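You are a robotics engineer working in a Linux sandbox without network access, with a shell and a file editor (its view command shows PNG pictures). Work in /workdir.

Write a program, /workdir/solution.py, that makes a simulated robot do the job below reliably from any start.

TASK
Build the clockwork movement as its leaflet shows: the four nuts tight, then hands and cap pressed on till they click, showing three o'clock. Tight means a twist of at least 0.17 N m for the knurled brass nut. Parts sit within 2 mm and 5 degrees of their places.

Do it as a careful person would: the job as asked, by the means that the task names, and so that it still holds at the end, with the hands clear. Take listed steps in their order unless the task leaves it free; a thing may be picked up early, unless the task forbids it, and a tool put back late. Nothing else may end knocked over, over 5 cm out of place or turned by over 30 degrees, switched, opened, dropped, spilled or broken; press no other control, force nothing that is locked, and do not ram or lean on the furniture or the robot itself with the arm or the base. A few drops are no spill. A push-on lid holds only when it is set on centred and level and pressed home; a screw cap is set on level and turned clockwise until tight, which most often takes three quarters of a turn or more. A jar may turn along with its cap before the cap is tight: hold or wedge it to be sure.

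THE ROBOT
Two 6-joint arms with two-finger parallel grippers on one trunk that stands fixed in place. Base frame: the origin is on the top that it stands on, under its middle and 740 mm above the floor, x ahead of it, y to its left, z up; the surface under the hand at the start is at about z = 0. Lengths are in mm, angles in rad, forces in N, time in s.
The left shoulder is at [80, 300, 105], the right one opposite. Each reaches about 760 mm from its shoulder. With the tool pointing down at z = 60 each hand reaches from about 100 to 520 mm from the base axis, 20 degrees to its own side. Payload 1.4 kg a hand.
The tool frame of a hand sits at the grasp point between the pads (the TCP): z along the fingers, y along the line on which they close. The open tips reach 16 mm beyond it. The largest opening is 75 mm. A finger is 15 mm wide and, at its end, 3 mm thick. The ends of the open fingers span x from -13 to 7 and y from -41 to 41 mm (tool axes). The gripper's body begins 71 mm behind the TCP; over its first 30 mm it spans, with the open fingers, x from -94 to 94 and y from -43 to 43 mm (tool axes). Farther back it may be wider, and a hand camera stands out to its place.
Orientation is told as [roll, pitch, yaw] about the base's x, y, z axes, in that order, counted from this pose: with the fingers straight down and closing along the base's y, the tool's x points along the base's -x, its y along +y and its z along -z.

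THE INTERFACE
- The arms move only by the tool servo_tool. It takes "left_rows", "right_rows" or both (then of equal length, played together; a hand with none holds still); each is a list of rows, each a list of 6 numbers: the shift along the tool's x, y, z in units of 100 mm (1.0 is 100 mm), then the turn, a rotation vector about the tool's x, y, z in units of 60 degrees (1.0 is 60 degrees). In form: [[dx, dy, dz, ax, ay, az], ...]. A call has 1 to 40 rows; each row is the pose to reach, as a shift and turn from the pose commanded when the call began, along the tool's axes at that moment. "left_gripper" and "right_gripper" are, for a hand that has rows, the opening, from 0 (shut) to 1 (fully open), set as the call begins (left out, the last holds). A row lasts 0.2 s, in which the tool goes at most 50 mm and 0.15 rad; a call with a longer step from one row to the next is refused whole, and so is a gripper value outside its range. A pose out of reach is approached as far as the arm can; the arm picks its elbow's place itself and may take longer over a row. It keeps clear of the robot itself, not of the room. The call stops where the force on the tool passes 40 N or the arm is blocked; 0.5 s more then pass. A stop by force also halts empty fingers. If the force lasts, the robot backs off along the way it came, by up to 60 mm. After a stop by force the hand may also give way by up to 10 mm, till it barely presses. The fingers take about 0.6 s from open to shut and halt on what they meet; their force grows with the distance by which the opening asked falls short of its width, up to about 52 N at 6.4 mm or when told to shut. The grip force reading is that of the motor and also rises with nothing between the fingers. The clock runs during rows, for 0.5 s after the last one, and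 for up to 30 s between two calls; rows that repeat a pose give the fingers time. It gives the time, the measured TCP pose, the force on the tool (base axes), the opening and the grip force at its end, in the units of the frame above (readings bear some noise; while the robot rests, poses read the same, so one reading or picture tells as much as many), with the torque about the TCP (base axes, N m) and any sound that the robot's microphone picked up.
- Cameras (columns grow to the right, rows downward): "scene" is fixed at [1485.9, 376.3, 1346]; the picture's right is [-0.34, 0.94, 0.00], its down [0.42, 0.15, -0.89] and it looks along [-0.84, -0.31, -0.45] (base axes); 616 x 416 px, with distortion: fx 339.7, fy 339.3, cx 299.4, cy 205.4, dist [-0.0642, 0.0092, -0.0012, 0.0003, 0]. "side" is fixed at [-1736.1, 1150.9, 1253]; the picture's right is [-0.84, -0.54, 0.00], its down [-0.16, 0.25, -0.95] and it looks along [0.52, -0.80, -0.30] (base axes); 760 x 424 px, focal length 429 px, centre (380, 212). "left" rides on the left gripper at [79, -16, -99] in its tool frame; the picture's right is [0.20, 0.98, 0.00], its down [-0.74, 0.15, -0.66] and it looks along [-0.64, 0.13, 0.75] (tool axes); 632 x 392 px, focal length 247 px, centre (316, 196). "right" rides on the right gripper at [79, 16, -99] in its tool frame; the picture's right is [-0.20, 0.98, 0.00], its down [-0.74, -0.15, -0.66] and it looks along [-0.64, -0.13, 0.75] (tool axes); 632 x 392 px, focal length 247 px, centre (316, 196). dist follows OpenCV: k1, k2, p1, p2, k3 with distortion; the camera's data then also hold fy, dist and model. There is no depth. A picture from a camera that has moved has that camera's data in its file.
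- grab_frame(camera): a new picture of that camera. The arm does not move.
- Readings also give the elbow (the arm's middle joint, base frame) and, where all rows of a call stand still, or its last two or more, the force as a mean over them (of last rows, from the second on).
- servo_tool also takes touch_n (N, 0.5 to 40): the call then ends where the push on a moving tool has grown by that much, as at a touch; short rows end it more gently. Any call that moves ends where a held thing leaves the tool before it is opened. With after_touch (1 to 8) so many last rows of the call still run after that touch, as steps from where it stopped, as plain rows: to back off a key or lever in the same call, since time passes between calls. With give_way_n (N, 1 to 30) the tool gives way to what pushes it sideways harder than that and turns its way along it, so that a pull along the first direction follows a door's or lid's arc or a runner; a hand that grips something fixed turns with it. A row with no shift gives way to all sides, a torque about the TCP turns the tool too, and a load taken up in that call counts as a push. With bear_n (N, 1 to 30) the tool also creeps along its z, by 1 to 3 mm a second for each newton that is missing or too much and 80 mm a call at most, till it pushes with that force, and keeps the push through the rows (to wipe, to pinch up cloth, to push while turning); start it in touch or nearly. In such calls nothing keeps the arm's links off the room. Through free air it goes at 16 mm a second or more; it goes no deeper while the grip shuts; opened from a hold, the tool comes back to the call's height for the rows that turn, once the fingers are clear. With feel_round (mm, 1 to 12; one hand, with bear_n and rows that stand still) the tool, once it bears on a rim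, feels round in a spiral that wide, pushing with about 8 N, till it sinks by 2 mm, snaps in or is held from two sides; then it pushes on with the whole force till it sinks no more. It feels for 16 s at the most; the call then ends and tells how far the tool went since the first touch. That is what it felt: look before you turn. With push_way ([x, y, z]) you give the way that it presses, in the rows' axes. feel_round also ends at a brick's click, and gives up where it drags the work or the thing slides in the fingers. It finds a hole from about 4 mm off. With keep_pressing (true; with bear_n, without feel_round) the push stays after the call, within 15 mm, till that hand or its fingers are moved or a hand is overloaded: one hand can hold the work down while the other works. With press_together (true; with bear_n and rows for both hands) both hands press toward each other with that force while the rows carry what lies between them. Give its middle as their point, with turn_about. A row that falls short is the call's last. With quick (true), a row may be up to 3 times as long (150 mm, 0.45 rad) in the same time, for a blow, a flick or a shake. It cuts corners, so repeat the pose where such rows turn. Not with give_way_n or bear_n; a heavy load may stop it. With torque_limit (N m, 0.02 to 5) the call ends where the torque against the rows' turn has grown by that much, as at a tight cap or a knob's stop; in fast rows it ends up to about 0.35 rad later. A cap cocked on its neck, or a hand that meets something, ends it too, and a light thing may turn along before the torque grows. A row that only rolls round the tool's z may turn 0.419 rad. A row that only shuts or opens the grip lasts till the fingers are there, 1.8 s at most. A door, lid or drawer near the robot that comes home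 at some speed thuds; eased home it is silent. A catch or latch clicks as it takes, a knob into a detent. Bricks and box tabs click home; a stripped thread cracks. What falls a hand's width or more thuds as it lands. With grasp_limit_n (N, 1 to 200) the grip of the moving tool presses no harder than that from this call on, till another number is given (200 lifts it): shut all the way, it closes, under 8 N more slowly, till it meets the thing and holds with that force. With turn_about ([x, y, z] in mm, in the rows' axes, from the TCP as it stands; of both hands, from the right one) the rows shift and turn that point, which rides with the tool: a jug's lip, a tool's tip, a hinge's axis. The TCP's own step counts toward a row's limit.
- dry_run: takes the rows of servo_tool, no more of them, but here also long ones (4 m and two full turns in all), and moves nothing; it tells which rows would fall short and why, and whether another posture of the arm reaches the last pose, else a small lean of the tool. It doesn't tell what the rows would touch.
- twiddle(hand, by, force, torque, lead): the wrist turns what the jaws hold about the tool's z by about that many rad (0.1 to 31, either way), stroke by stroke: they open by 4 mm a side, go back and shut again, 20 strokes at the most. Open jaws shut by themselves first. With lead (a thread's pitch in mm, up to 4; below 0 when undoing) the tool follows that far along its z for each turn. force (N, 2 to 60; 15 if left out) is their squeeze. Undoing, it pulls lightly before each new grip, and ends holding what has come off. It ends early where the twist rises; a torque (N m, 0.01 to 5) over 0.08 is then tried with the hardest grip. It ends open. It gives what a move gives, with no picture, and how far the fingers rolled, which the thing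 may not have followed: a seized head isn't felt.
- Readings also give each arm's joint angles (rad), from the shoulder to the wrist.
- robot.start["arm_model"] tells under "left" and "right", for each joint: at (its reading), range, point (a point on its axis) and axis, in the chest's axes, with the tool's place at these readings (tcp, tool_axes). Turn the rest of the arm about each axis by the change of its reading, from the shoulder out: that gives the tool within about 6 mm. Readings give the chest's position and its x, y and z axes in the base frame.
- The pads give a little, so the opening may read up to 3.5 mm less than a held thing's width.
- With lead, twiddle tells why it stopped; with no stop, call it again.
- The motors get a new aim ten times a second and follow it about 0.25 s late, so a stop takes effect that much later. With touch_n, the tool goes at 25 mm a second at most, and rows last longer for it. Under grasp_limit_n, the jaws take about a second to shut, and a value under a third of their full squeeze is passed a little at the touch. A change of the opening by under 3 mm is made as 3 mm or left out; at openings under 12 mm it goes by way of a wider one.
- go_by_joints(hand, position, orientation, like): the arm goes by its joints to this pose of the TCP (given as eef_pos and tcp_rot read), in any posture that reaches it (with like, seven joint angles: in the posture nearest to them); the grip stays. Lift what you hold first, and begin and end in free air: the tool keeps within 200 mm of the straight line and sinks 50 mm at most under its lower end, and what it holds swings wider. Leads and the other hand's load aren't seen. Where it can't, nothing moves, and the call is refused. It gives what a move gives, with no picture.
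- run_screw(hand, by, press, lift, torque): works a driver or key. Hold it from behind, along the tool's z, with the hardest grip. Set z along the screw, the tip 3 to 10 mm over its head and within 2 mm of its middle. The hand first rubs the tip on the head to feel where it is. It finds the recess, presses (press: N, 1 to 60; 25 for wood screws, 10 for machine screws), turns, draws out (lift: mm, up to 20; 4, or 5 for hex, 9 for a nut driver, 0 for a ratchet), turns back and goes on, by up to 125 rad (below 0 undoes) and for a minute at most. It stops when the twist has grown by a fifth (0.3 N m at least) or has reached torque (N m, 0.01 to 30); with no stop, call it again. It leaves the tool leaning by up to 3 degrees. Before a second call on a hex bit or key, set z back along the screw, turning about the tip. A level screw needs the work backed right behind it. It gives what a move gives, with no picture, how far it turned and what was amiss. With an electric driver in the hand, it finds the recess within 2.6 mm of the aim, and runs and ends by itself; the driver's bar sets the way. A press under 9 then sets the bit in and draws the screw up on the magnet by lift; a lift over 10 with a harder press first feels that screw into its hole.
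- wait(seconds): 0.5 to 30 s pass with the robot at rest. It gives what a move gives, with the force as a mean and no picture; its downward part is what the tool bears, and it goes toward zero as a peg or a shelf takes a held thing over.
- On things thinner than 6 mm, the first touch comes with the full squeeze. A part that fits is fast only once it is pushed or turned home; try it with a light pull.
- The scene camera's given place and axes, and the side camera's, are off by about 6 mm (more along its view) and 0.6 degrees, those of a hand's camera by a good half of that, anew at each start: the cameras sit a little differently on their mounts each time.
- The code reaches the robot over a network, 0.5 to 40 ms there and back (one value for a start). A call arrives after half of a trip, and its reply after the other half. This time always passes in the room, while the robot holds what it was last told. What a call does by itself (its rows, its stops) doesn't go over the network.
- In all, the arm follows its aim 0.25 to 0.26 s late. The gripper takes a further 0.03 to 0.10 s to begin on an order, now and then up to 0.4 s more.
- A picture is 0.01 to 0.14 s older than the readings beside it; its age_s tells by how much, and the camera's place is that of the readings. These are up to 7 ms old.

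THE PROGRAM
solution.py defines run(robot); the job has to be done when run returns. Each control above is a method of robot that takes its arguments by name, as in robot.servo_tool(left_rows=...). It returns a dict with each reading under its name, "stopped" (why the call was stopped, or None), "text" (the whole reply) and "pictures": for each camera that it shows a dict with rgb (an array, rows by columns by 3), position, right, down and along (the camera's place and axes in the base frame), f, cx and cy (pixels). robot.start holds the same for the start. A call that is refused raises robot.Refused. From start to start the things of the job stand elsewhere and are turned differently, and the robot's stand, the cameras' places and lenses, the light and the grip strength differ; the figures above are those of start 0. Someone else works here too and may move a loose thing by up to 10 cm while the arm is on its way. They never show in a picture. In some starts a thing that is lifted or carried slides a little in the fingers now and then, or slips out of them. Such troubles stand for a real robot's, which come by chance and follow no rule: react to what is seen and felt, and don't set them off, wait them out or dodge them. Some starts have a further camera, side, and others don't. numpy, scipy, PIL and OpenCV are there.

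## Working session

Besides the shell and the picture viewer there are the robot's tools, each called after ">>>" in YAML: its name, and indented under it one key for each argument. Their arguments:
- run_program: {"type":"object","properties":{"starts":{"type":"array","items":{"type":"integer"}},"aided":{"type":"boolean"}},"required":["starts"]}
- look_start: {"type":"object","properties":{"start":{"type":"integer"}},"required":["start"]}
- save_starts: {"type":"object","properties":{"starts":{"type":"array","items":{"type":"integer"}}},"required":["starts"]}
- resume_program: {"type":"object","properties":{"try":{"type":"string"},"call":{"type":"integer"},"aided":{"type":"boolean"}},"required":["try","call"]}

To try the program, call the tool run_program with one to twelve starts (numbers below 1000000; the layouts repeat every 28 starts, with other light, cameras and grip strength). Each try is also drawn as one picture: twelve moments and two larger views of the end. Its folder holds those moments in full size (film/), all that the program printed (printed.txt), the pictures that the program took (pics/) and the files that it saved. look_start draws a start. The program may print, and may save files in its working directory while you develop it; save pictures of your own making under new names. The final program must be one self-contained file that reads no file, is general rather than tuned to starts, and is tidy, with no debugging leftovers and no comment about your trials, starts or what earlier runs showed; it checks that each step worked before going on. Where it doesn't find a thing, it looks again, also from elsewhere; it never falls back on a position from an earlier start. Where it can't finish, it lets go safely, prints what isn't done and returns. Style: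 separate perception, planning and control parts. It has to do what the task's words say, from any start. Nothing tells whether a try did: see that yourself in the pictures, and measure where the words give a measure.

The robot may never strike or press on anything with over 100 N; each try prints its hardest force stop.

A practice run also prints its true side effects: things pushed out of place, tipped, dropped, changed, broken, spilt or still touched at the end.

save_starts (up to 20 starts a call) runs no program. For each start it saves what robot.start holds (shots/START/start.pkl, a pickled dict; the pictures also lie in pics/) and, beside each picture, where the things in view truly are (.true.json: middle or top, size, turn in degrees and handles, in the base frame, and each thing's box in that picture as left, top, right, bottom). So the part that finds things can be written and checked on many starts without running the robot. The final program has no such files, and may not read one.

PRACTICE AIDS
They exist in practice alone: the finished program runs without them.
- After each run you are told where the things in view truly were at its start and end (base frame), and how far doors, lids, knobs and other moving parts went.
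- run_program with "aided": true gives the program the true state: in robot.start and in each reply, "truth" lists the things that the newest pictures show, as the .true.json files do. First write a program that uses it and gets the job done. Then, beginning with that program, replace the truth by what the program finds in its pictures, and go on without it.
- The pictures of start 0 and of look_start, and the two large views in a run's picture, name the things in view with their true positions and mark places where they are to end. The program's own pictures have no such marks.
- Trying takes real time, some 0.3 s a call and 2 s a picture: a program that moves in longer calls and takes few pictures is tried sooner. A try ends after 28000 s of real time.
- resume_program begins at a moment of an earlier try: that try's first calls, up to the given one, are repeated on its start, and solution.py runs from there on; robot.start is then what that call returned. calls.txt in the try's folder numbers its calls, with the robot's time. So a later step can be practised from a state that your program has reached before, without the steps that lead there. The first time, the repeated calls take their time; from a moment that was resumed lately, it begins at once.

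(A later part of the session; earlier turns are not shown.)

```bash
cd /workdir/dev; cat src/60_job.py
```

```text
# =============================================================================
# Control: the job
# =============================================================================

TIGHT_TWIST = 0.25


class Job:
    """Works through the leaflet, one part after the other."""

    def __init__(self, robot):
        self.robot, self.belief = robot, Belief()
        self.hands = [Hand(robot, side, self.belief) for side in ("left", "right")]
        self.scene = Scene(self.belief)
        self.planner = Planner(self.scene, self.hands)
        self.plate, self.steps = self.scene.plate, leaflet()
        self.busy = None

    # ------------------------------------------------------------------ moving

    def go(self, hand, posture, opening=None):
        """Takes a hand to a posture, after the other one has made room. Tells whether it could."""
        if hand is not self.busy:
            self.park()
        routes = self.planner.routes(hand, posture, hand.opening if opening is None else opening)
        route = next(filter(hand.is_clear, islice(routes, 8)), None)
        if route:
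            self.busy = hand
            hand.follow(route, opening=opening)
            hand.take_up_sag(0.7)
        return bool(route)

    def park(self):
        if self.busy and not self.go(self.busy, PARK):
            raise Mishap("an arm finds no way back")
        self.busy = None

    def travel(self, hand, target, opening=None):
        posture, margin = hand.solve(target)
        if margin < 0 or not self.go(hand, posture, opening):
            raise Mishap("the arm cannot get there")
        log("    travel", self.robot.n, "spare %.1f" % self.planner.spare, tw(twist_between(target, hand.tool.frame)))  #D

    # ------------------------------------------------------------------ looking

    def look(self, hand, needed=(), sought=()):
        """Measures the parts in a new picture. Returns the needed ones that it lacks."""
        shot, scene, seen = hand.shoot(), self.scene, []
        note_before(self, shot)  #D
        msg = []  #D
        if hand.held:
            hand.held.loosen(spread(0.5, 0.01))
        for part in sorted(scene.known, key=lambda part: -part.kind.radius):
            if part in needed or scene.in_view(shot, part) > 0.3:
                if scene.observe(shot, part, most_surprise=16 if part is hand.held else 45):
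                    seen.append(part)
                msg.append("%s%s %.2f/%d/%.0f" % ("" if part in seen else "!!", short(part), part.last[0].support, part.last[0].count, part.last[1]))  #D
        seen += [part.parent for part in seen if part.kind in (FRONT_PLATE, DIAL)]
        lacking = [part for part in needed
                   if part not in seen and not scene.observe_near(shot, part)]
        msg += ["NEAR %s %s %.2f" % (short(part), part not in lacking, part.last[0].support) for part in needed if part not in seen]  #D
        for part in sought:
            if not part.sightings:
                scene.search(shot, part)
                if part.sightings: msg.append("+%s %.2f" % (short(part), max(t[2].support for t in scene.trials)))  #D
        note_look(self, shot, msg, any(part not in seen for part in needed) or bool(sought))  #D
        return lacking

    def survey(self):
        """Calibrates both cameras and looks over the table for the whole kit."""
        for hand in self.hands:
            self.scene.calibrate_mount(Shot(hand, self.robot.start["pictures"][hand.side]))
        for hand in self.hands:
            hand.follow([RAISED])
            for k, posture in enumerate(LOOKOUTS[hand.side]):
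                hand.follow([np.array(posture)], opening=0)
                kinds = (TRAIN * (self.plate.sightings > 0) if hand.side == "left"
                         else [FRONT_PLATE, DIAL] + SMALL_PARTS * (k > 0))
                self.look(hand, sought=[part for part in self.scene.parts
                                        if part.kind in (BACK_PLATE, *kinds)])
            hand.follow([PARK])
        log('missing', [p.kind.name for p in self.scene.parts if not p.sightings])  #D
        self.find(self.scene.parts)
        if not self.plate.sightings:
            raise Mishap("the back plate is nowhere to be seen")
        self.planner.fence_off_leaflet()

    def find(self, parts):
        """Looks for those parts that are missing, from all lookouts and then from beside them."""
        missing = [part for part in parts if not part.sightings]
        side = "left" if missing and missing[0].kind in (BACK_PLATE, *TRAIN) else "right"
        for change in (0, (0.25, 0.1, 0, -0.1, 0, 0.3), (-0.25, 0.15, -0.1, 0, 0.1, -0.3)):
            for hand in sorted(self.hands, key=lambda hand: hand.side != side):
                for posture in LOOKOUTS[hand.side]:
                    if all(part.sightings for part in missing):
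                        return
                    if self.go(hand, np.add(posture, change), 0):
                        self.look(hand, sought=missing)

    def look_at_plate(self, hand, *parts):
        if self.plate in self.look(hand, [self.plate, *parts]):
            self.scene.forget(self.plate)
            raise Mishap("the back plate is not where it was")

    def look_with_load(self, grip):
        if grip.base:
            self.look_at_plate(grip.hand, grip.part)
        else:
            self.look(grip.hand, [grip.part])

    # ------------------------------------------------------------------ taking and placing

    def plan(self, step):
        loose = [part for part in self.scene.of_kind(step.kind) if part.parent is None]
        self.find(loose)
        loose = [part for part in loose if part.sightings]
        if not loose:
            raise Impasse(f"the {step.kind.name} is nowhere to be seen")
        step.grip = grip = self.planner.choose_grip(step, loose)
        if grip is None:
            raise Impasse(f"the {step.kind.name} is out of reach")
        step.tried.append((grip.hand, grip.part.frame @ grip.tool))
        log(step.kind.name, grip.note, grip.part.frame[:3, 3].round())  #D

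    def take(self, step):
        """Closes the fingers on a part, after a look whether it is still there."""
        grip = step.grip
        hand, part, expected = grip.hand, grip.part, grip.part.frame
        self.travel(hand, shifted(expected @ grip.tool, Z * step.lift), step.width + JAW_PLAY)
        if self.look(hand, [part]) and part.parent is None:
            self.scene.forget(part)
            self.look(hand, sought=[part])
        if not part.sightings or np.linalg.norm(twist_between(expected, part.frame)[:3]) > 12:
            raise Mishap("it is not where it was")
        if not hand.is_clear([hand.solve(part.frame @ grip.tool, hand.posture)[0]]):
            raise Mishap("the arm cannot get down to it")
        hand.settle(shifted(part.frame @ grip.tool, Z * (step.lift - 8)), tolerance=1.0)
        hand.rise(8 - step.lift, 6)
        above = hand.tool.frame[2, 3] - (part.frame @ grip.tool)[2, 3]
        log("    at grip", tw(twist_between(part.frame @ grip.tool, hand.tool.frame)))  #D
        if above > 5:
            raise Mishap("something is in the fingers' way")
        if above > 0.8:
            hand.rise(-above, 3)
        hand.grip(0)
        hand.sounds.clear()
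        log("    width", hand.opening, tw(twist_between(part.frame @ grip.tool, hand.tool.frame)))  #D
        if abs(hand.opening - step.width) > 2.8:
            raise Mishap("the fingers did not close on it")
        if part.parent is None:
            grip.origin = part.frame
        part.hand_over(hand.tool, spread(1.0, (0.02, 0.02, 0.1)))
        hand.held = part

    def fetch(self, step):
        self.plan(step)
        self.take(step)
        step.grip.hand.rise(step.lift, 6)
        self.look(step.grip.hand, [step.grip.part])

    def stir(self, grip, level, reach):
        """Circles and rocks a part that bears on something, so that it may find its hole."""
        hand, yaw = grip.hand, 2 * reach / max(grip.part.kind.radius, 30)
        hand.sweep([shifted(grip.over_place(max(level - 5, -4), yaw * np.sin(2 * phase)),
                            np.r_[polar(reach, phase), 0]) for phase in np.linspace(0, 2 * np.pi, 25)])
        hand.line_to(shifted(hand.tool.frame, -4 * Z), 3)
        report(self, "stirred", grip)  #D

    def enter(self, grip, approach, entry, slack):
        """Brings a held part over the tips of its pins and a little way down them."""
        hand, passed = grip.hand, max(entry - 5, slack)
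        self.travel(hand, grip.over_place(approach))
        if approach > entry + 15:
            self.look_with_load(grip)
            hand.settle(grip.over_place(approach - 4), grip.part.local[:3, 3], 2.0)
            hand.line_to(grip.over_place(entry + 12), 6)
        for reach in (0, 0, 1.5, 2.5, 3.5):
            self.look_with_load(grip)
            hand.settle(grip.over_place(entry + 4), grip.part.local[:3, 3])
            hand.rise(-13, 3)
            report(self, "gate", grip)  #D
            if reach and grip.offset()[2] > passed:
                self.stir(grip, grip.offset()[2], reach)
            if grip.offset()[2] <= passed:
                return
            if grip.base and abs(entry - grip.offset()[2]) < 6:
                self.scene.feel(grip.part, grip.base, entry - grip.offset()[2])
            hand.rise(14)
        raise Mishap("it does not go on its pin")

    def lower(self, grip, slack):
        """Slides a held part down to its place, stirring it where it sticks."""
        hand = grip.hand
        for reach in (1.0, 2.0, 3.5, None):
            if grip.offset()[2] > 8:
                hand.rise(4 - grip.offset()[2], 5, touch_n=10)
            hand.line_to(shifted(hand.goal, Z * (max(-grip.offset()[2] - 4, -8)
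                                                 + hand.tool.frame[2, 3] - hand.goal[2, 3])), 3)
            report(self, "lowered", grip)  #D
            if grip.offset()[2] < slack or hand.clicked:
                return
            if reach:
                hand.line_to(grip.over_place(grip.offset()[2] + 3), 4)
                self.look_with_load(grip)
                self.stir(grip, grip.offset()[2] - 3, reach)
        raise Mishap("it sticks on its way down")

    def seat(self, step):
        """Takes a part down its pins, rightly turned, and presses it on if it is to click."""
        grip, hand = step.grip, step.grip.hand
        for tries_left in (3, 2, 1, 0):
            self.lower(grip, step.slack)
            self.look_with_load(grip)
            report(self, "seated", grip)  #D
            height, yaw = grip.offset()[[2, 5]]
            true = height < step.slack + 0.5 and (step.kind not in AIMED or abs(yaw) < 0.025)
            if true or not tries_left or hand.clicked:
                break
            hand.settle(grip.over_place(height + 2), grip.part.local[:3, 3], 1.5)
        if step.kind in PRESSED:
            if not hand.clicked:
                hand.press(grip.part.local[:3, 3], 28, 6)
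            step.fast = hand.clicked

    def let_go(self, step, grip):
        hand, part = grip.hand, grip.part
        grip.tool = inverse(part.local)
        part.hand_over(grip.base, spread(0.7, (0.01, 0.01, 0.06)))
        hand.held = None
        hand.grip(step.width + JAW_PLAY - 2)
        hand.rise(max(step.entry - 15, 22) if grip.base else step.lift)
        if self.look(hand, [part]):
            hand.follow([raised(hand, hand.posture, 25)], 12)
            self.look(hand, [part])
        report(self, "released", grip)  #D

    def fit(self, step):
        """Carries a held part to the back plate and sets it in its place."""
        grip = step.grip
        self.enter(grip, step.approach, step.entry, step.slack)
        for gate in step.gates[1:]:
            level = gate - grip.seat[2, 3]
            grip.hand.line_to(grip.over_place(level + 4), 5, touch_n=10)
            self.look_with_load(grip)
            grip.hand.line_to(grip.over_place(level + 3), 3)
        self.seat(step)
        self.let_go(step, grip)

    def set_down(self, step, seat):
        """Puts a held part on the table, or back on what it waited on."""
        grip = replace(step.grip, base=None, seat=seat)
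        slack = 4.0 if step.kind.rest else step.lift
        self.enter(grip, step.lift + 4, step.lift - 8, slack)
        self.lower(grip, slack)
        self.let_go(step, grip)

    def refit(self, step):
        """Takes hold of a part on its pins once more. One that has clicked is pulled off."""
        grip, hand = step.grip, step.grip.hand
        self.take(step)
        step.refits += 1
        if step.fast:
            hand.press(grip.part.local[:3, 3], -32, 5)
            if hand.heard("pop"):
                step.fast = False
                hand.sounds.clear()
                hand.line_to(grip.over_place(step.entry + 12), 4)
                return
            hand.line_to(grip.over_place(0), 3)
        else:
            self.seat(step)
        self.let_go(step, grip)

    def recover(self, step):
        """Gets the busy hand clear of things after a mishap. It keeps what it still holds."""
        hand, grip = self.busy, step.grip
        if hand is None:
            return
        if hand.held is None:
            hand.grip(max(hand.opening, step.width) + 8)
            hand.follow([raised(hand, hand.posture, 35)], 12)
            return
        offset = grip.offset()
        on_pins = grip.base and np.linalg.norm(offset[:2]) < 8 and offset[2] < step.entry + 8
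        hand.grip(0)
        if hand.opening < step.width - 4:
            self.look_for_fallen(step, on_pins)
        elif on_pins:
            hand.rise(step.entry + 11 - offset[2], 6)

    def look_for_fallen(self, step, on_pins):
        """A part has left the fingers. It may have slid down its pins; else it is sought anew."""
        grip, hand, part = step.grip, step.grip.hand, step.grip.part
        hand.held = None
        self.scene.forget(part)
        hand.follow([raised(hand, hand.posture, 35)], 12, opening=step.width + JAW_PLAY)
        if on_pins:
            part.reset(grip.base, grip.seat, spread((0.5, 0.5, 2), (0.01, 0.01, 0.2)))
            if self.look(hand, [part]):
                self.scene.forget(part)

    # ------------------------------------------------------------------ making fast

    def tighten(self, step):
        """Runs a nut down stroke by stroke till a second, slow stroke proves it tight."""
        nut, opening = step.grip.part, 36.0

        def axis(height=0.0):
            return carry(self.plate.frame, (*step.grip.seat[:2, 3], NUT_GRIP_LEVEL + height))

        def heading():
            return middle + wrap(yaw_of(hand.goal @ pose(rotation=TOOL_DOWN)) - middle)

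        def arc(start, end, pace, sink=0.0):
            shares = np.linspace(0, 1, 2 + int(abs(end - start) / pace))[1:]
            return [tool_pose(axis(-sink * share), start + (end - start) * share, tilt)
                    for share in shares]

        def stroke(start, end, pace):
            """Tells whether the twist ended the stroke, and how far it went."""
            hand.sweep(arc(heading(), start, 0.14), 2, opening=opening)
            free = hand.sweep(arc(start, end, pace, 1.0), 3, opening=0, torque_limit=TIGHT_TWIST)
            log("    stroke", self.robot.n, free, "%.2f" % (start - heading()), "tip", (carry(hand.tool.frame, (4 * np.sin(tilt) - 1, 0, TIP)) - axis()).round(1), hand.reading("contact_force"), hand.reading("moment"), hand.opening)  #D
            if abs(hand.opening - step.width) > 2.8:
                raise Mishap("the fingers lost hold of it")
            return not free, start - heading()

        hand, headings, tilt = self.planner.choose_stroke(nut, axis(), opening)
        if len(headings) < 5:
            raise Impasse("a nut's stud is out of reach")
        first, middle, last = headings[0], headings.mean(), headings[-1]
        log("  tighten", hand.side, "stroke %.2f tilt %.2f" % (first - last, tilt))  #D
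        self.travel(hand, tool_pose(axis(24), middle, tilt), opening)
        self.look_at_plate(hand)
        hand.settle(tool_pose(axis(16), middle, tilt), tolerance=1.0)
        hand.rise(-16, 6)
        turned, tight = 0.0, False
        while turned < 55 and not tight:
            resisted, angle = stroke(first, last, 0.14)
            turned += max(angle, 0.5)
            if resisted:
                resisted, angle = stroke(middle, max(middle - 0.6, last), 0.03)
                tight = resisted and angle < 0.2
        hand.grip(opening)
        hand.line_to(tool_pose(axis(22), heading(), tilt))
        step.grip.seat = flat(*step.grip.seat[:2, 3], NUT_TIGHT)
        nut.reset(self.plate, step.grip.seat, spread((0.5, 0.5, 2.5), 0.01))
        self.look(hand, [nut])
        step.fast = tight and step.grip.offset()[2] < 2.5
        log("    nut at", nut.local[:3, 3], "turned %.1f" % turned, step.fast)  #D

    def press_from_above(self, step):
        """Presses a hand's hub, with the arbor between the fingertips, or the cap's top."""
        part = step.grip.part
        opening, top = (0.0, 12.0) if step.kind is CAP else (7.5, 8.0)

        def point(height):
            return carry(self.plate.frame, Z * (part.local[2, 3] + top + height))

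        hand, headings, tilt = self.planner.choose_stroke(part, point(20), opening)
        if not len(headings):
            raise Impasse(f"the {part.kind.name} is out of reach")
        heading, clear = headings.mean(), max(ARBOR_TOP + 3 - part.local[2, 3] - top, 4)
        self.travel(hand, tool_pose(point(clear + 10), heading, tilt), opening)
        self.look_at_plate(hand)
        hand.settle(tool_pose(point(clear), heading, tilt))
        hand.sounds.clear()
        hand.rise(-clear - 2, 3)
        hand.press((0, 0, TIP), 32, 8)
        hand.rise(clear + 18, 6)
        part.loosen(spread((0.2, 0.2, 2), 0.03))
        lacking = self.look(hand, [part])
        step.fast = hand.clicked or not lacking and -3 < step.grip.offset()[2] < 0.8
        report(self, "pressed", step.grip)  #D

    # ------------------------------------------------------------------ the leaflet

    def fault(self, step):
        """What is still wrong with a step, or None."""
        if step.grip is None or step.grip.part.parent is not self.plate:
            return "not fitted"
        offset = step.grip.offset()
        if step.kind is NUT:
            return None if step.fast else "not tight"
        most_turn, most_height = (0.055, 2.2) if step.refits < 2 else (0.087, 3.5)
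        if step.kind in AIMED and abs(offset[5]) > most_turn:
            return "turned"
        if step.kind in PRESSED:
            return None if step.fast else "not pressed home"
        return "not down" if offset[2] > most_height else None

    def advance(self, step, carried):
        """Does the next thing that a step needs. A part that would not go on is gripped anew."""
        self.find([self.plate])
        if not self.plate.sightings:
            raise Impasse("the back plate is nowhere to be seen")
        fault = self.fault(step)
        if fault == "not tight":
            self.tighten(step)
        elif fault == "not pressed home":
            self.press_from_above(step)
        elif fault != "not fitted":
            self.refit(step)
        elif not (step.grip and step.grip.hand.held):
            self.fetch(step)
        elif step.grip.base is None:
            self.set_down(step, step.grip.seat)
        elif carried > 2:
            self.set_down(step, step.grip.origin)
        else:
            self.fit(step)

    def carry_out(self, step):
        carried, attempts = 0, Counter()
        while fault := self.fault(step):
            attempts[fault] += 1
            if attempts[fault] > (30 if fault == "not fitted" else 6):
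                raise Impasse(f"the {step.kind.name} is still {fault}")
            carried = carried + 1 if step.grip and step.grip.hand.held else 0
            try:
                try:
                    self.advance(step, carried)
                except Mishap as mishap:
                    print(f"{step.kind.name}: {mishap}")
                    log("MISHAP", self.robot.n, step.kind.name, mishap); save_state(self, "m%d" % self.robot.n)  #D
                    self.recover(step)
            except Mishap as mishap:
                print(f"{step.kind.name}, while getting clear: {mishap}")
                log("MISHAP2", self.robot.n, mishap)  #D

    def withdraw(self):
        """Puts back what is still held, or else lowers it till it rests, and gets clear."""
        hand = self.busy
        for step in self.steps:
            if hand and step.grip and step.grip.part is hand.held:
                with suppress(Mishap):
                    self.set_down(step, step.grip.origin)
        if hand and hand.held:
            with suppress(Mishap):
                hand.rise(-hand.held.frame[2, 3], 5, touch_n=8)
            hand.held = None
            with suppress(Mishap):
                hand.grip(hand.opening + JAW_PLAY)
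                hand.rise(40)
        with suppress(Mishap):
            self.park()

    def build(self):
        try:
            self.survey()
            for step in self.steps:
                self.carry_out(step)
                save_state(self, "s%d" % self.steps.index(step))  #D
        except (Mishap, Impasse) as trouble:
            print(f"Giving up: {trouble}.")
            log("Impasse", trouble)  #D
        finally:
            self.withdraw()
        undone = [f"{step.kind.name} {self.fault(step)}" for step in self.steps if self.fault(step)]
        print(f"Not done: {', '.join(undone)}." if undone else "The movement is built.")
        log("FINISHED", undone)  #D


def run(robot):
    Job(robot).build()
```

```bash
cd /workdir/dev; cat src/35_world.py src/40_scene.py
```

```text
# =============================================================================
# Perception: one estimate of the arms' errors and the parts' poses (a Kalman filter)
# =============================================================================

def transport(origin, point):
    """Turns a twist about one point into the same twist about another."""
    matrix = np.eye(6)
    matrix[:3, 3:] = -skew(point - origin)
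    return matrix


def axes_of(frame):
    return np.kron(np.eye(2), frame[:3, :3])


class Belief:
    """The joint covariance of all that is estimated; each owner has a slice of it."""

    def __init__(self):
        self.covariance = np.zeros((0, 0))
        self.owners = []

    def enrol(self, owner, covariance):
        size = len(self.covariance)
        owner.slot = slice(size, size + len(covariance))
        self.covariance = np.pad(self.covariance, (0, len(covariance)))
        self.covariance[owner.slot, owner.slot] = covariance
        self.owners.append(owner)

    def blank(self):
        return np.zeros((6, len(self.covariance)))

    def doubt(self, slopes):
        return slopes @ self.covariance @ slopes.T

    def redefine(self, slot, slopes, noise):
        """The errors in a slot become this mix of the present errors, plus noise."""
        rows, own = slopes @ self.covariance, self.doubt(slopes) + noise
        self.covariance[slot], self.covariance[:, slot] = rows, rows.T
        self.covariance[slot, slot] = own

    def loosen(self, owner, noise):
        self.covariance[owner.slot, owner.slot] += noise

    def learn(self, slopes, information, pull):
        """Takes in a measured twist, given as its information and information * twist."""
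        reach = self.covariance @ slopes.T
        gain = reach @ np.linalg.inv(np.eye(6) + information @ slopes @ reach)
        change = gain @ pull
        self.covariance -= gain @ information @ reach.T
        self.covariance = (self.covariance + self.covariance.T) / 2
        for owner in self.owners:
            owner.correct(change[owner.slot])
        return change


class Tool:
    """Where a tool truly is. Each joint has an offset, sags under load and wanders."""

    OFFSET = np.full(6, 0.03)
    SAG = np.radians([0, 0.04, 0.06, 0.4, 0.75, 0.3])
    SAG_DOUBT = np.radians([0.001, 0.04, 0.04, 0.25, 0.4, 0.5])
    WANDER = np.array([1.6, 1.2, 1.4, 2.0, 2.0, 2.5]) * 1e-3
    parent = None

    def __init__(self, belief, linkage):
        self.belief, self.linkage = belief, linkage
        self.errors = np.r_[np.zeros(6), self.SAG, np.zeros(6)]
        self.joints = linkage.at.copy()
        self.loads = linkage.loads(self.joints)
        belief.enrol(self, np.diag(np.r_[self.OFFSET, self.SAG_DOUBT, self.WANDER] ** 2))

    def correct(self, change):
        self.errors += change

    def deviation(self, loads):
        return self.errors[:6] + self.errors[6:12] * loads + self.errors[12:]

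    def follow(self, joints):
        """Takes a new reading; the wander is forgotten with the way that was gone."""
        kept = np.exp(-0.02 - np.linalg.norm(joints - self.joints) / 0.6)
        self.joints, self.loads = joints, self.linkage.loads(joints)
        slot, slopes = slice(self.slot.stop - 6, self.slot.stop), self.belief.blank()
        slopes[:, slot] = kept * np.eye(6)
        self.errors[12:] *= kept
        self.belief.redefine(slot, slopes, np.diag((1 - kept ** 2) * self.WANDER ** 2))

    def true_joints(self):
        return self.joints + self.deviation(self.loads)

    def as_read(self, true_joints):
        return true_joints - self.deviation(self.linkage.loads(true_joints))

    @property
    def frame(self):
        return self.linkage.tool_at(self.true_joints())

    def slopes(self):
        motion, slopes = self.linkage.motion(self.true_joints())[1], self.belief.blank()
        slopes[:, self.slot] = np.c_[motion, motion * self.loads, motion]
        return slopes


class Body:
    """A part or a camera: on the table (no parent), on a tool or on another part."""

    def __init__(self, belief, kind, local, covariance, parent=None):
        self.belief, self.kind, self.local, self.parent = belief, kind, local, parent
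        self.sightings, self.lost = 0, False
        belief.enrol(self, covariance)

    def correct(self, change):
        self.local = nudged(self.local, change)

    @property
    def frame(self):
        return self.parent.frame @ self.local if self.parent else self.local

    def slopes(self):
        if self.parent is None:
            slopes = self.belief.blank()
            slopes[:, self.slot] = np.eye(6)
            return slopes
        base = self.parent.frame
        slopes = transport(base[:3, 3], (base @ self.local)[:3, 3]) @ self.parent.slopes()
        slopes[:, self.slot] += axes_of(base)
        return slopes

    def hand_over(self, parent, noise):
        """From now on it moves with another parent; the noise is in the room's axes."""
        frame, slopes, axes = self.frame, self.slopes(), np.eye(6)
        if parent:
            slopes, axes = relative_slopes(self, parent), axes_of(parent.frame).T
        self.parent, self.local = parent, inverse(parent.frame) @ frame if parent else frame
        self.belief.redefine(self.slot, axes @ slopes, axes @ noise @ axes.T)

    def reset(self, parent, local, covariance):
        self.parent, self.local = parent, local
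        self.belief.redefine(self.slot, self.belief.blank(), covariance)

    def state(self):
        return self.parent, self.local, self.belief.covariance.copy()

    def restore(self, state):
        self.parent, self.local, self.belief.covariance = state

    def loosen(self, noise):
        axes = axes_of(self.parent.frame).T if self.parent else np.eye(6)
        self.belief.loosen(self, axes @ noise @ axes.T)


def relative_slopes(body, other):
    """How the errors move a body as seen from another."""
    return body.slopes() - transport(other.frame[:3, 3], body.frame[:3, 3]) @ other.slopes()
# =============================================================================
# Perception: finding and following the parts
# =============================================================================

WORK_AREA = np.array([[60.0, -420.0], [560.0, 470.0]])
GRID = 1.5


class Shot:
    """A picture from a hand that has not moved since."""

    def __init__(self, hand, data):
        self.hand, self.picture, self.opening = hand, Picture(data), hand.opening
        self.mask_gripper()

    def paint(self, mask, points):
        seen = carry(inverse(self.hand.camera.frame), points)
        pixels = self.picture.project(seen[seen[:, 2] > 8]).clip(-3000, 3000)
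        if len(pixels) > 2:
            cv2.fillConvexPoly(mask, cv2.convexHull(np.rint(pixels).astype(np.int32)), 1)

    def mask_gripper(self):
        mask = np.zeros_like(self.picture.blind)
        for hull in gripper_hulls(self.opening):
            self.paint(mask, carry(self.hand.tool.frame, hull))
        self.picture.blind = cv2.dilate(mask, np.ones((5, 5)))


def colour_map(picture, colour):
    """How much each pixel looks like brass, blued steel or white enamel, from 0 to 1."""
    rgb = picture.rgb.astype(np.float32) + 4
    red, green, blue = np.moveaxis(rgb / rgb.sum(-1, keepdims=True), -1, 0)
    if colour == "brass":
        return np.clip((green - blue - 0.11) / 0.14, 0, 1)
    if colour == "blue":
        return np.clip((blue - red + 0.08) / 0.3, 0, 1)
    return np.clip(rgb.min(-1) / 90 - 0.9, 0, 1)


def stencils(kind):
    """For each yaw, the part's face and a band round it, as masks on the grid."""
    half = int((kind.radius + 8) / GRID)
    x, y = np.meshgrid(*[np.arange(-half, half + 1) * GRID] * 2)
    gap = kind.shape.distance(np.stack([x, y, np.full_like(x, kind.face - 0.45)], -1))
    masks = np.float32(gap < 0), np.float32((gap > 2.5) & (gap < 8))
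    period = 2 * np.pi / max(kind.symmetry, 1)
    count = int(np.ceil(period * min(kind.radius, 55) / 7)) if kind.symmetry and kind is not DIAL else 1
    for yaw in np.arange(count) * period / count:
        spin = cv2.getRotationMatrix2D((half, half), -np.degrees(yaw), 1)
        yield yaw, [cv2.warpAffine(mask, spin, mask.shape) / mask.sum() for mask in masks]


def candidates(picture, camera, kind, rest, taken):
    """Likely poses of a part that lies flat at this height, by its colour and outline."""
    area = WORK_AREA
    low = np.maximum(area[0], camera[:2, 3] - 330) - kind.radius
    high = np.minimum(area[1], camera[:2, 3] + 330) + kind.radius
    if np.any(high - low < 2 * kind.radius + 10):
        return []
    x, y = np.meshgrid(np.arange(low[0], high[0], GRID), np.arange(low[1], high[1], GRID))
    points = np.stack([x, y, np.full_like(x, rest + kind.face)], -1)
    seen = carry(inverse(camera), points)
    pixels = picture.project(seen).clip(-9, 9999)
    valid = np.float32(picture.sees(pixels) & (picture.read(taken, pixels) == 0) & (seen[..., 2] > 40))
    colour = picture.read(colour_map(picture, kind.colour), pixels) * valid
    best, yaws = np.zeros(x.shape), np.zeros(x.shape)
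    for yaw, masks in stencils(kind):
        (face, face_seen), (band, band_seen) = [
            [cv2.filter2D(image, -1, mask, borderType=cv2.BORDER_CONSTANT) for image in (colour, valid)]
            for mask in masks]
        score = face / (face_seen + 0.02) - band / (band_seen + 0.02)
        score *= (face_seen > 0.7) & (band_seen > 0.55)
        yaws[score > best] = yaw
        best = np.maximum(best, score)
    best[np.any((points[..., :2] < area[0]) | (points[..., :2] > area[1]), axis=-1)] = 0
    found = []
    while len(found) < 5 and best.max() > 0.25:
        peak = np.unravel_index(best.argmax(), best.shape)
        found.append((best[peak], flat(x[peak], y[peak], rest, yaws[peak])))
        best[np.hypot(x - x[peak], y - y[peak]) < kind.radius + 6] = 0
    return found


class Scene:
    """The parts of the kit and what the hand cameras tell about them."""

    ON_TABLE = spread((40, 40, 0.3), (0.003, 0.003, 0.3))
    NUDGED = spread((6, 6, 1), (0.005, 0.005, 0.12))
    SLID = spread((1.2, 0.8, 3.5), (0.05, 0.15, 0.1))    # about the pads, in the tool's axes

    def __init__(self, belief):
        self.belief = belief
        self.parts = [Body(belief, kind, np.eye(4), np.zeros((6, 6))) for kind in KIT]
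        self.plate = self.parts[0]

    def of_kind(self, kind):
        return [part for part in self.parts if part.kind is kind]

    @property
    def known(self):
        return [part for part in self.parts
                if part.sightings and (part.parent is not self.plate or self.plate.sightings)]

    def forget(self, part):
        """A part is no longer where it was thought to be."""
        part.reset(None, part.frame, self.ON_TABLE)
        part.sightings, part.lost = 0, True

    def calibrate_mount(self, shot):
        """Learns how the camera sits on the gripper from its view of the open fingers."""
        tool, camera = shot.hand.tool, shot.hand.camera
        slopes, shot.picture.blind[:] = relative_slopes(tool, camera), 0
        fit = self.sight(shot, open_fingers_shape(shot.opening), 50, tool.frame,
                         self.belief.doubt(slopes) + spread(1, 0.002), [], 25)
        if fit.support > 0.5:
            self.belief.learn(slopes, fit.information, fit.pull)
        shot.mask_gripper()
        return fit.support > 0.5

    def sight(self, shot, shape, size, frame, search, others, reach):
        camera = shot.hand.camera.frame
        fit = fit_shape(shot.picture, camera, shape, frame, search, others, reach)
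        if shape is DIAL.shape and fit.support > 0.4:
            offset, count = turn_of_numerals(shot.picture, camera, fit.frame)
            about_axis = np.r_[0, 0, 0, fit.frame[:3, 2]]
            trust = count / 0.012 ** 2
            fit.information += trust * np.outer(about_axis, about_axis)
            fit.pull += trust * about_axis * (about_axis @ twist_between(frame, fit.frame) + offset)
        ray = frame[:3, 3] - camera[:3, 3]
        blur = 0.08 + 0.15 * np.linalg.norm(ray) / shot.picture.focal
        noise = spread(blur, blur / size)
        noise[:3, :3] += np.outer(ray, ray) * (blur / size) ** 2
        fit.blur(noise)
        return fit

    def sight_part(self, shot, part, search, reach, kind=None):
        eye, frame = shot.hand.camera.frame[:3, 3], part.frame
        ray, others = frame[:3, 3] - eye, []
        for other in self.known + [other for other in self.parts
                                   if other.parent is part and not part.sightings]:
            other_frame = other.frame
            offset = other_frame[:3, 3] - eye
            aside = np.linalg.norm(offset - np.clip(offset @ ray / (ray @ ray), 0, 1) * ray)
            if other is not part and aside < other.kind.bulk + part.kind.bulk:
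                others.append((other.kind.shape, other_frame))
        kind = kind or part.kind
        return self.sight(shot, kind.shape, kind.radius, frame, search, others, reach)

    def in_view(self, shot, part):
        """The share of a part that lies in the picture, near enough to be measured."""
        seen = carry(inverse(shot.hand.camera.frame) @ part.frame, part.kind.skin)
        near = (seen[:, 2] > 25) & (np.linalg.norm(seen, axis=1) < 300 + part.kind.radius)
        return np.mean(near & shot.picture.sees(shot.picture.project(seen)))

    def observe(self, shot, part, least=0.42, most_surprise=45):
        """Measures a part where it is expected. Tells whether it was there."""
        for _ in range(3):
            slopes = relative_slopes(part, shot.hand.camera)
            doubt = self.belief.doubt(slopes)
            fit = self.sight_part(shot, part, 1.5 * doubt + spread(0.7, 0.004), 14)
            part.last = fit, fit.surprise(doubt)  #D
            if fit.support < least or fit.count < 20 or fit.surprise(doubt) > most_surprise:
                return False
            if self.absorb(part, slopes, fit):
                break
        return True

    def observe_near(self, shot, part):
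        """Measures a part that may have been nudged or has slid in the fingers."""
        before = part.state()
        if isinstance(part.parent, Tool):
            self.allow_for_slide(part)
        else:
            part.loosen(self.NUDGED)
        if self.observe(shot, part, 0.5, 18 if isinstance(part.parent, Tool) else 25):
            return True
        part.restore(before)
        return False

    def allow_for_slide(self, part, share=1.0):
        lever = transport(Z * (TIP - 5), part.local[:3, 3])
        self.belief.loosen(part, share * lever @ self.SLID @ lever.T)

    def feel(self, part, base, height):
        """Takes in that a held part has met the base's pins, and so is this much higher."""
        self.allow_for_slide(part, 0.15)
        information = np.diag([0, 0, 1.0, 0, 0, 0])
        self.belief.learn(relative_slopes(part, base), information, information[2] * height)

    def absorb(self, part, slopes, fit):
        """Takes a fit in. After a long step the doubt stays, for a second look."""
        covariance = self.belief.covariance.copy()
        twist = slopes @ self.belief.learn(slopes, fit.information, fit.pull)
        part.sightings += 1
        if np.linalg.norm(twist[:3]) < 8 and np.linalg.norm(twist[3:5]) < 0.02:
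            return True
        self.belief.covariance = covariance
        return False

    def search(self, shot, part):
        """Looks all over a picture for a part that lies flat. Tells whether it is there."""
        kind, camera, picture = part.kind, shot.hand.camera, shot.picture
        before = part.state()
        taken = np.zeros(picture.blind.shape, np.uint8)
        for other in self.known:
            if part not in (other, other.parent) and other.kind.colour == kind.colour:
                shot.paint(taken, carry(other.frame, other.kind.skin))
        trials = []
        rests = {kind.rest, 0} if part.lost else {kind.rest}
        for score, frame in sum((candidates(picture, camera.frame, kind, rest, taken)
                                 for rest in rests), []):
            yaws = [0, np.pi] if kind is BACK_PLATE else [0]
            if kind is DIAL:
                yaws = {angle_of_twelve(picture, camera.frame, frame)} - {None}
            for yaw in yaws:
                part.reset(None, frame @ flat(0, 0, 0, yaw), self.ON_TABLE)
                ray = unit(frame[:3, 3] - camera.frame[:3, 3])
                hint = np.zeros((6, 6))
                hint[:3, :3], hint[5, 5] = (np.eye(3) - np.outer(ray, ray)) / 3 ** 2, 1 / 0.07 ** 2
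                doubt = self.belief.doubt(relative_slopes(part, camera)) + spread(0.7, 0.004)
                search = np.linalg.inv(np.linalg.inv(doubt) + hint)
                fit = self.sight_part(shot, part, search, 20)
                merit = fit.support + 0.3 * score
                likely = (fit.support + score > 1.02 if kind is CAP
                          else merit > 0.66 and fit.support > 0.45)
                if likely and fit.count >= 40 and not (
                        kind in LOOKALIKES and fit.support
                        < self.sight_part(shot, part, search, 20, LOOKALIKES[kind]).support):
                    trials.append((merit, part.local, fit))
        self.trials = trials  #D
        if not trials:
            part.restore(before)
            return False
        _, frame, fit = max(trials, key=lambda trial: trial[0])
        part.reset(None, frame, self.ON_TABLE)
        if not self.absorb(part, relative_slopes(part, camera), fit):
            self.observe(shot, part)
        return True
```

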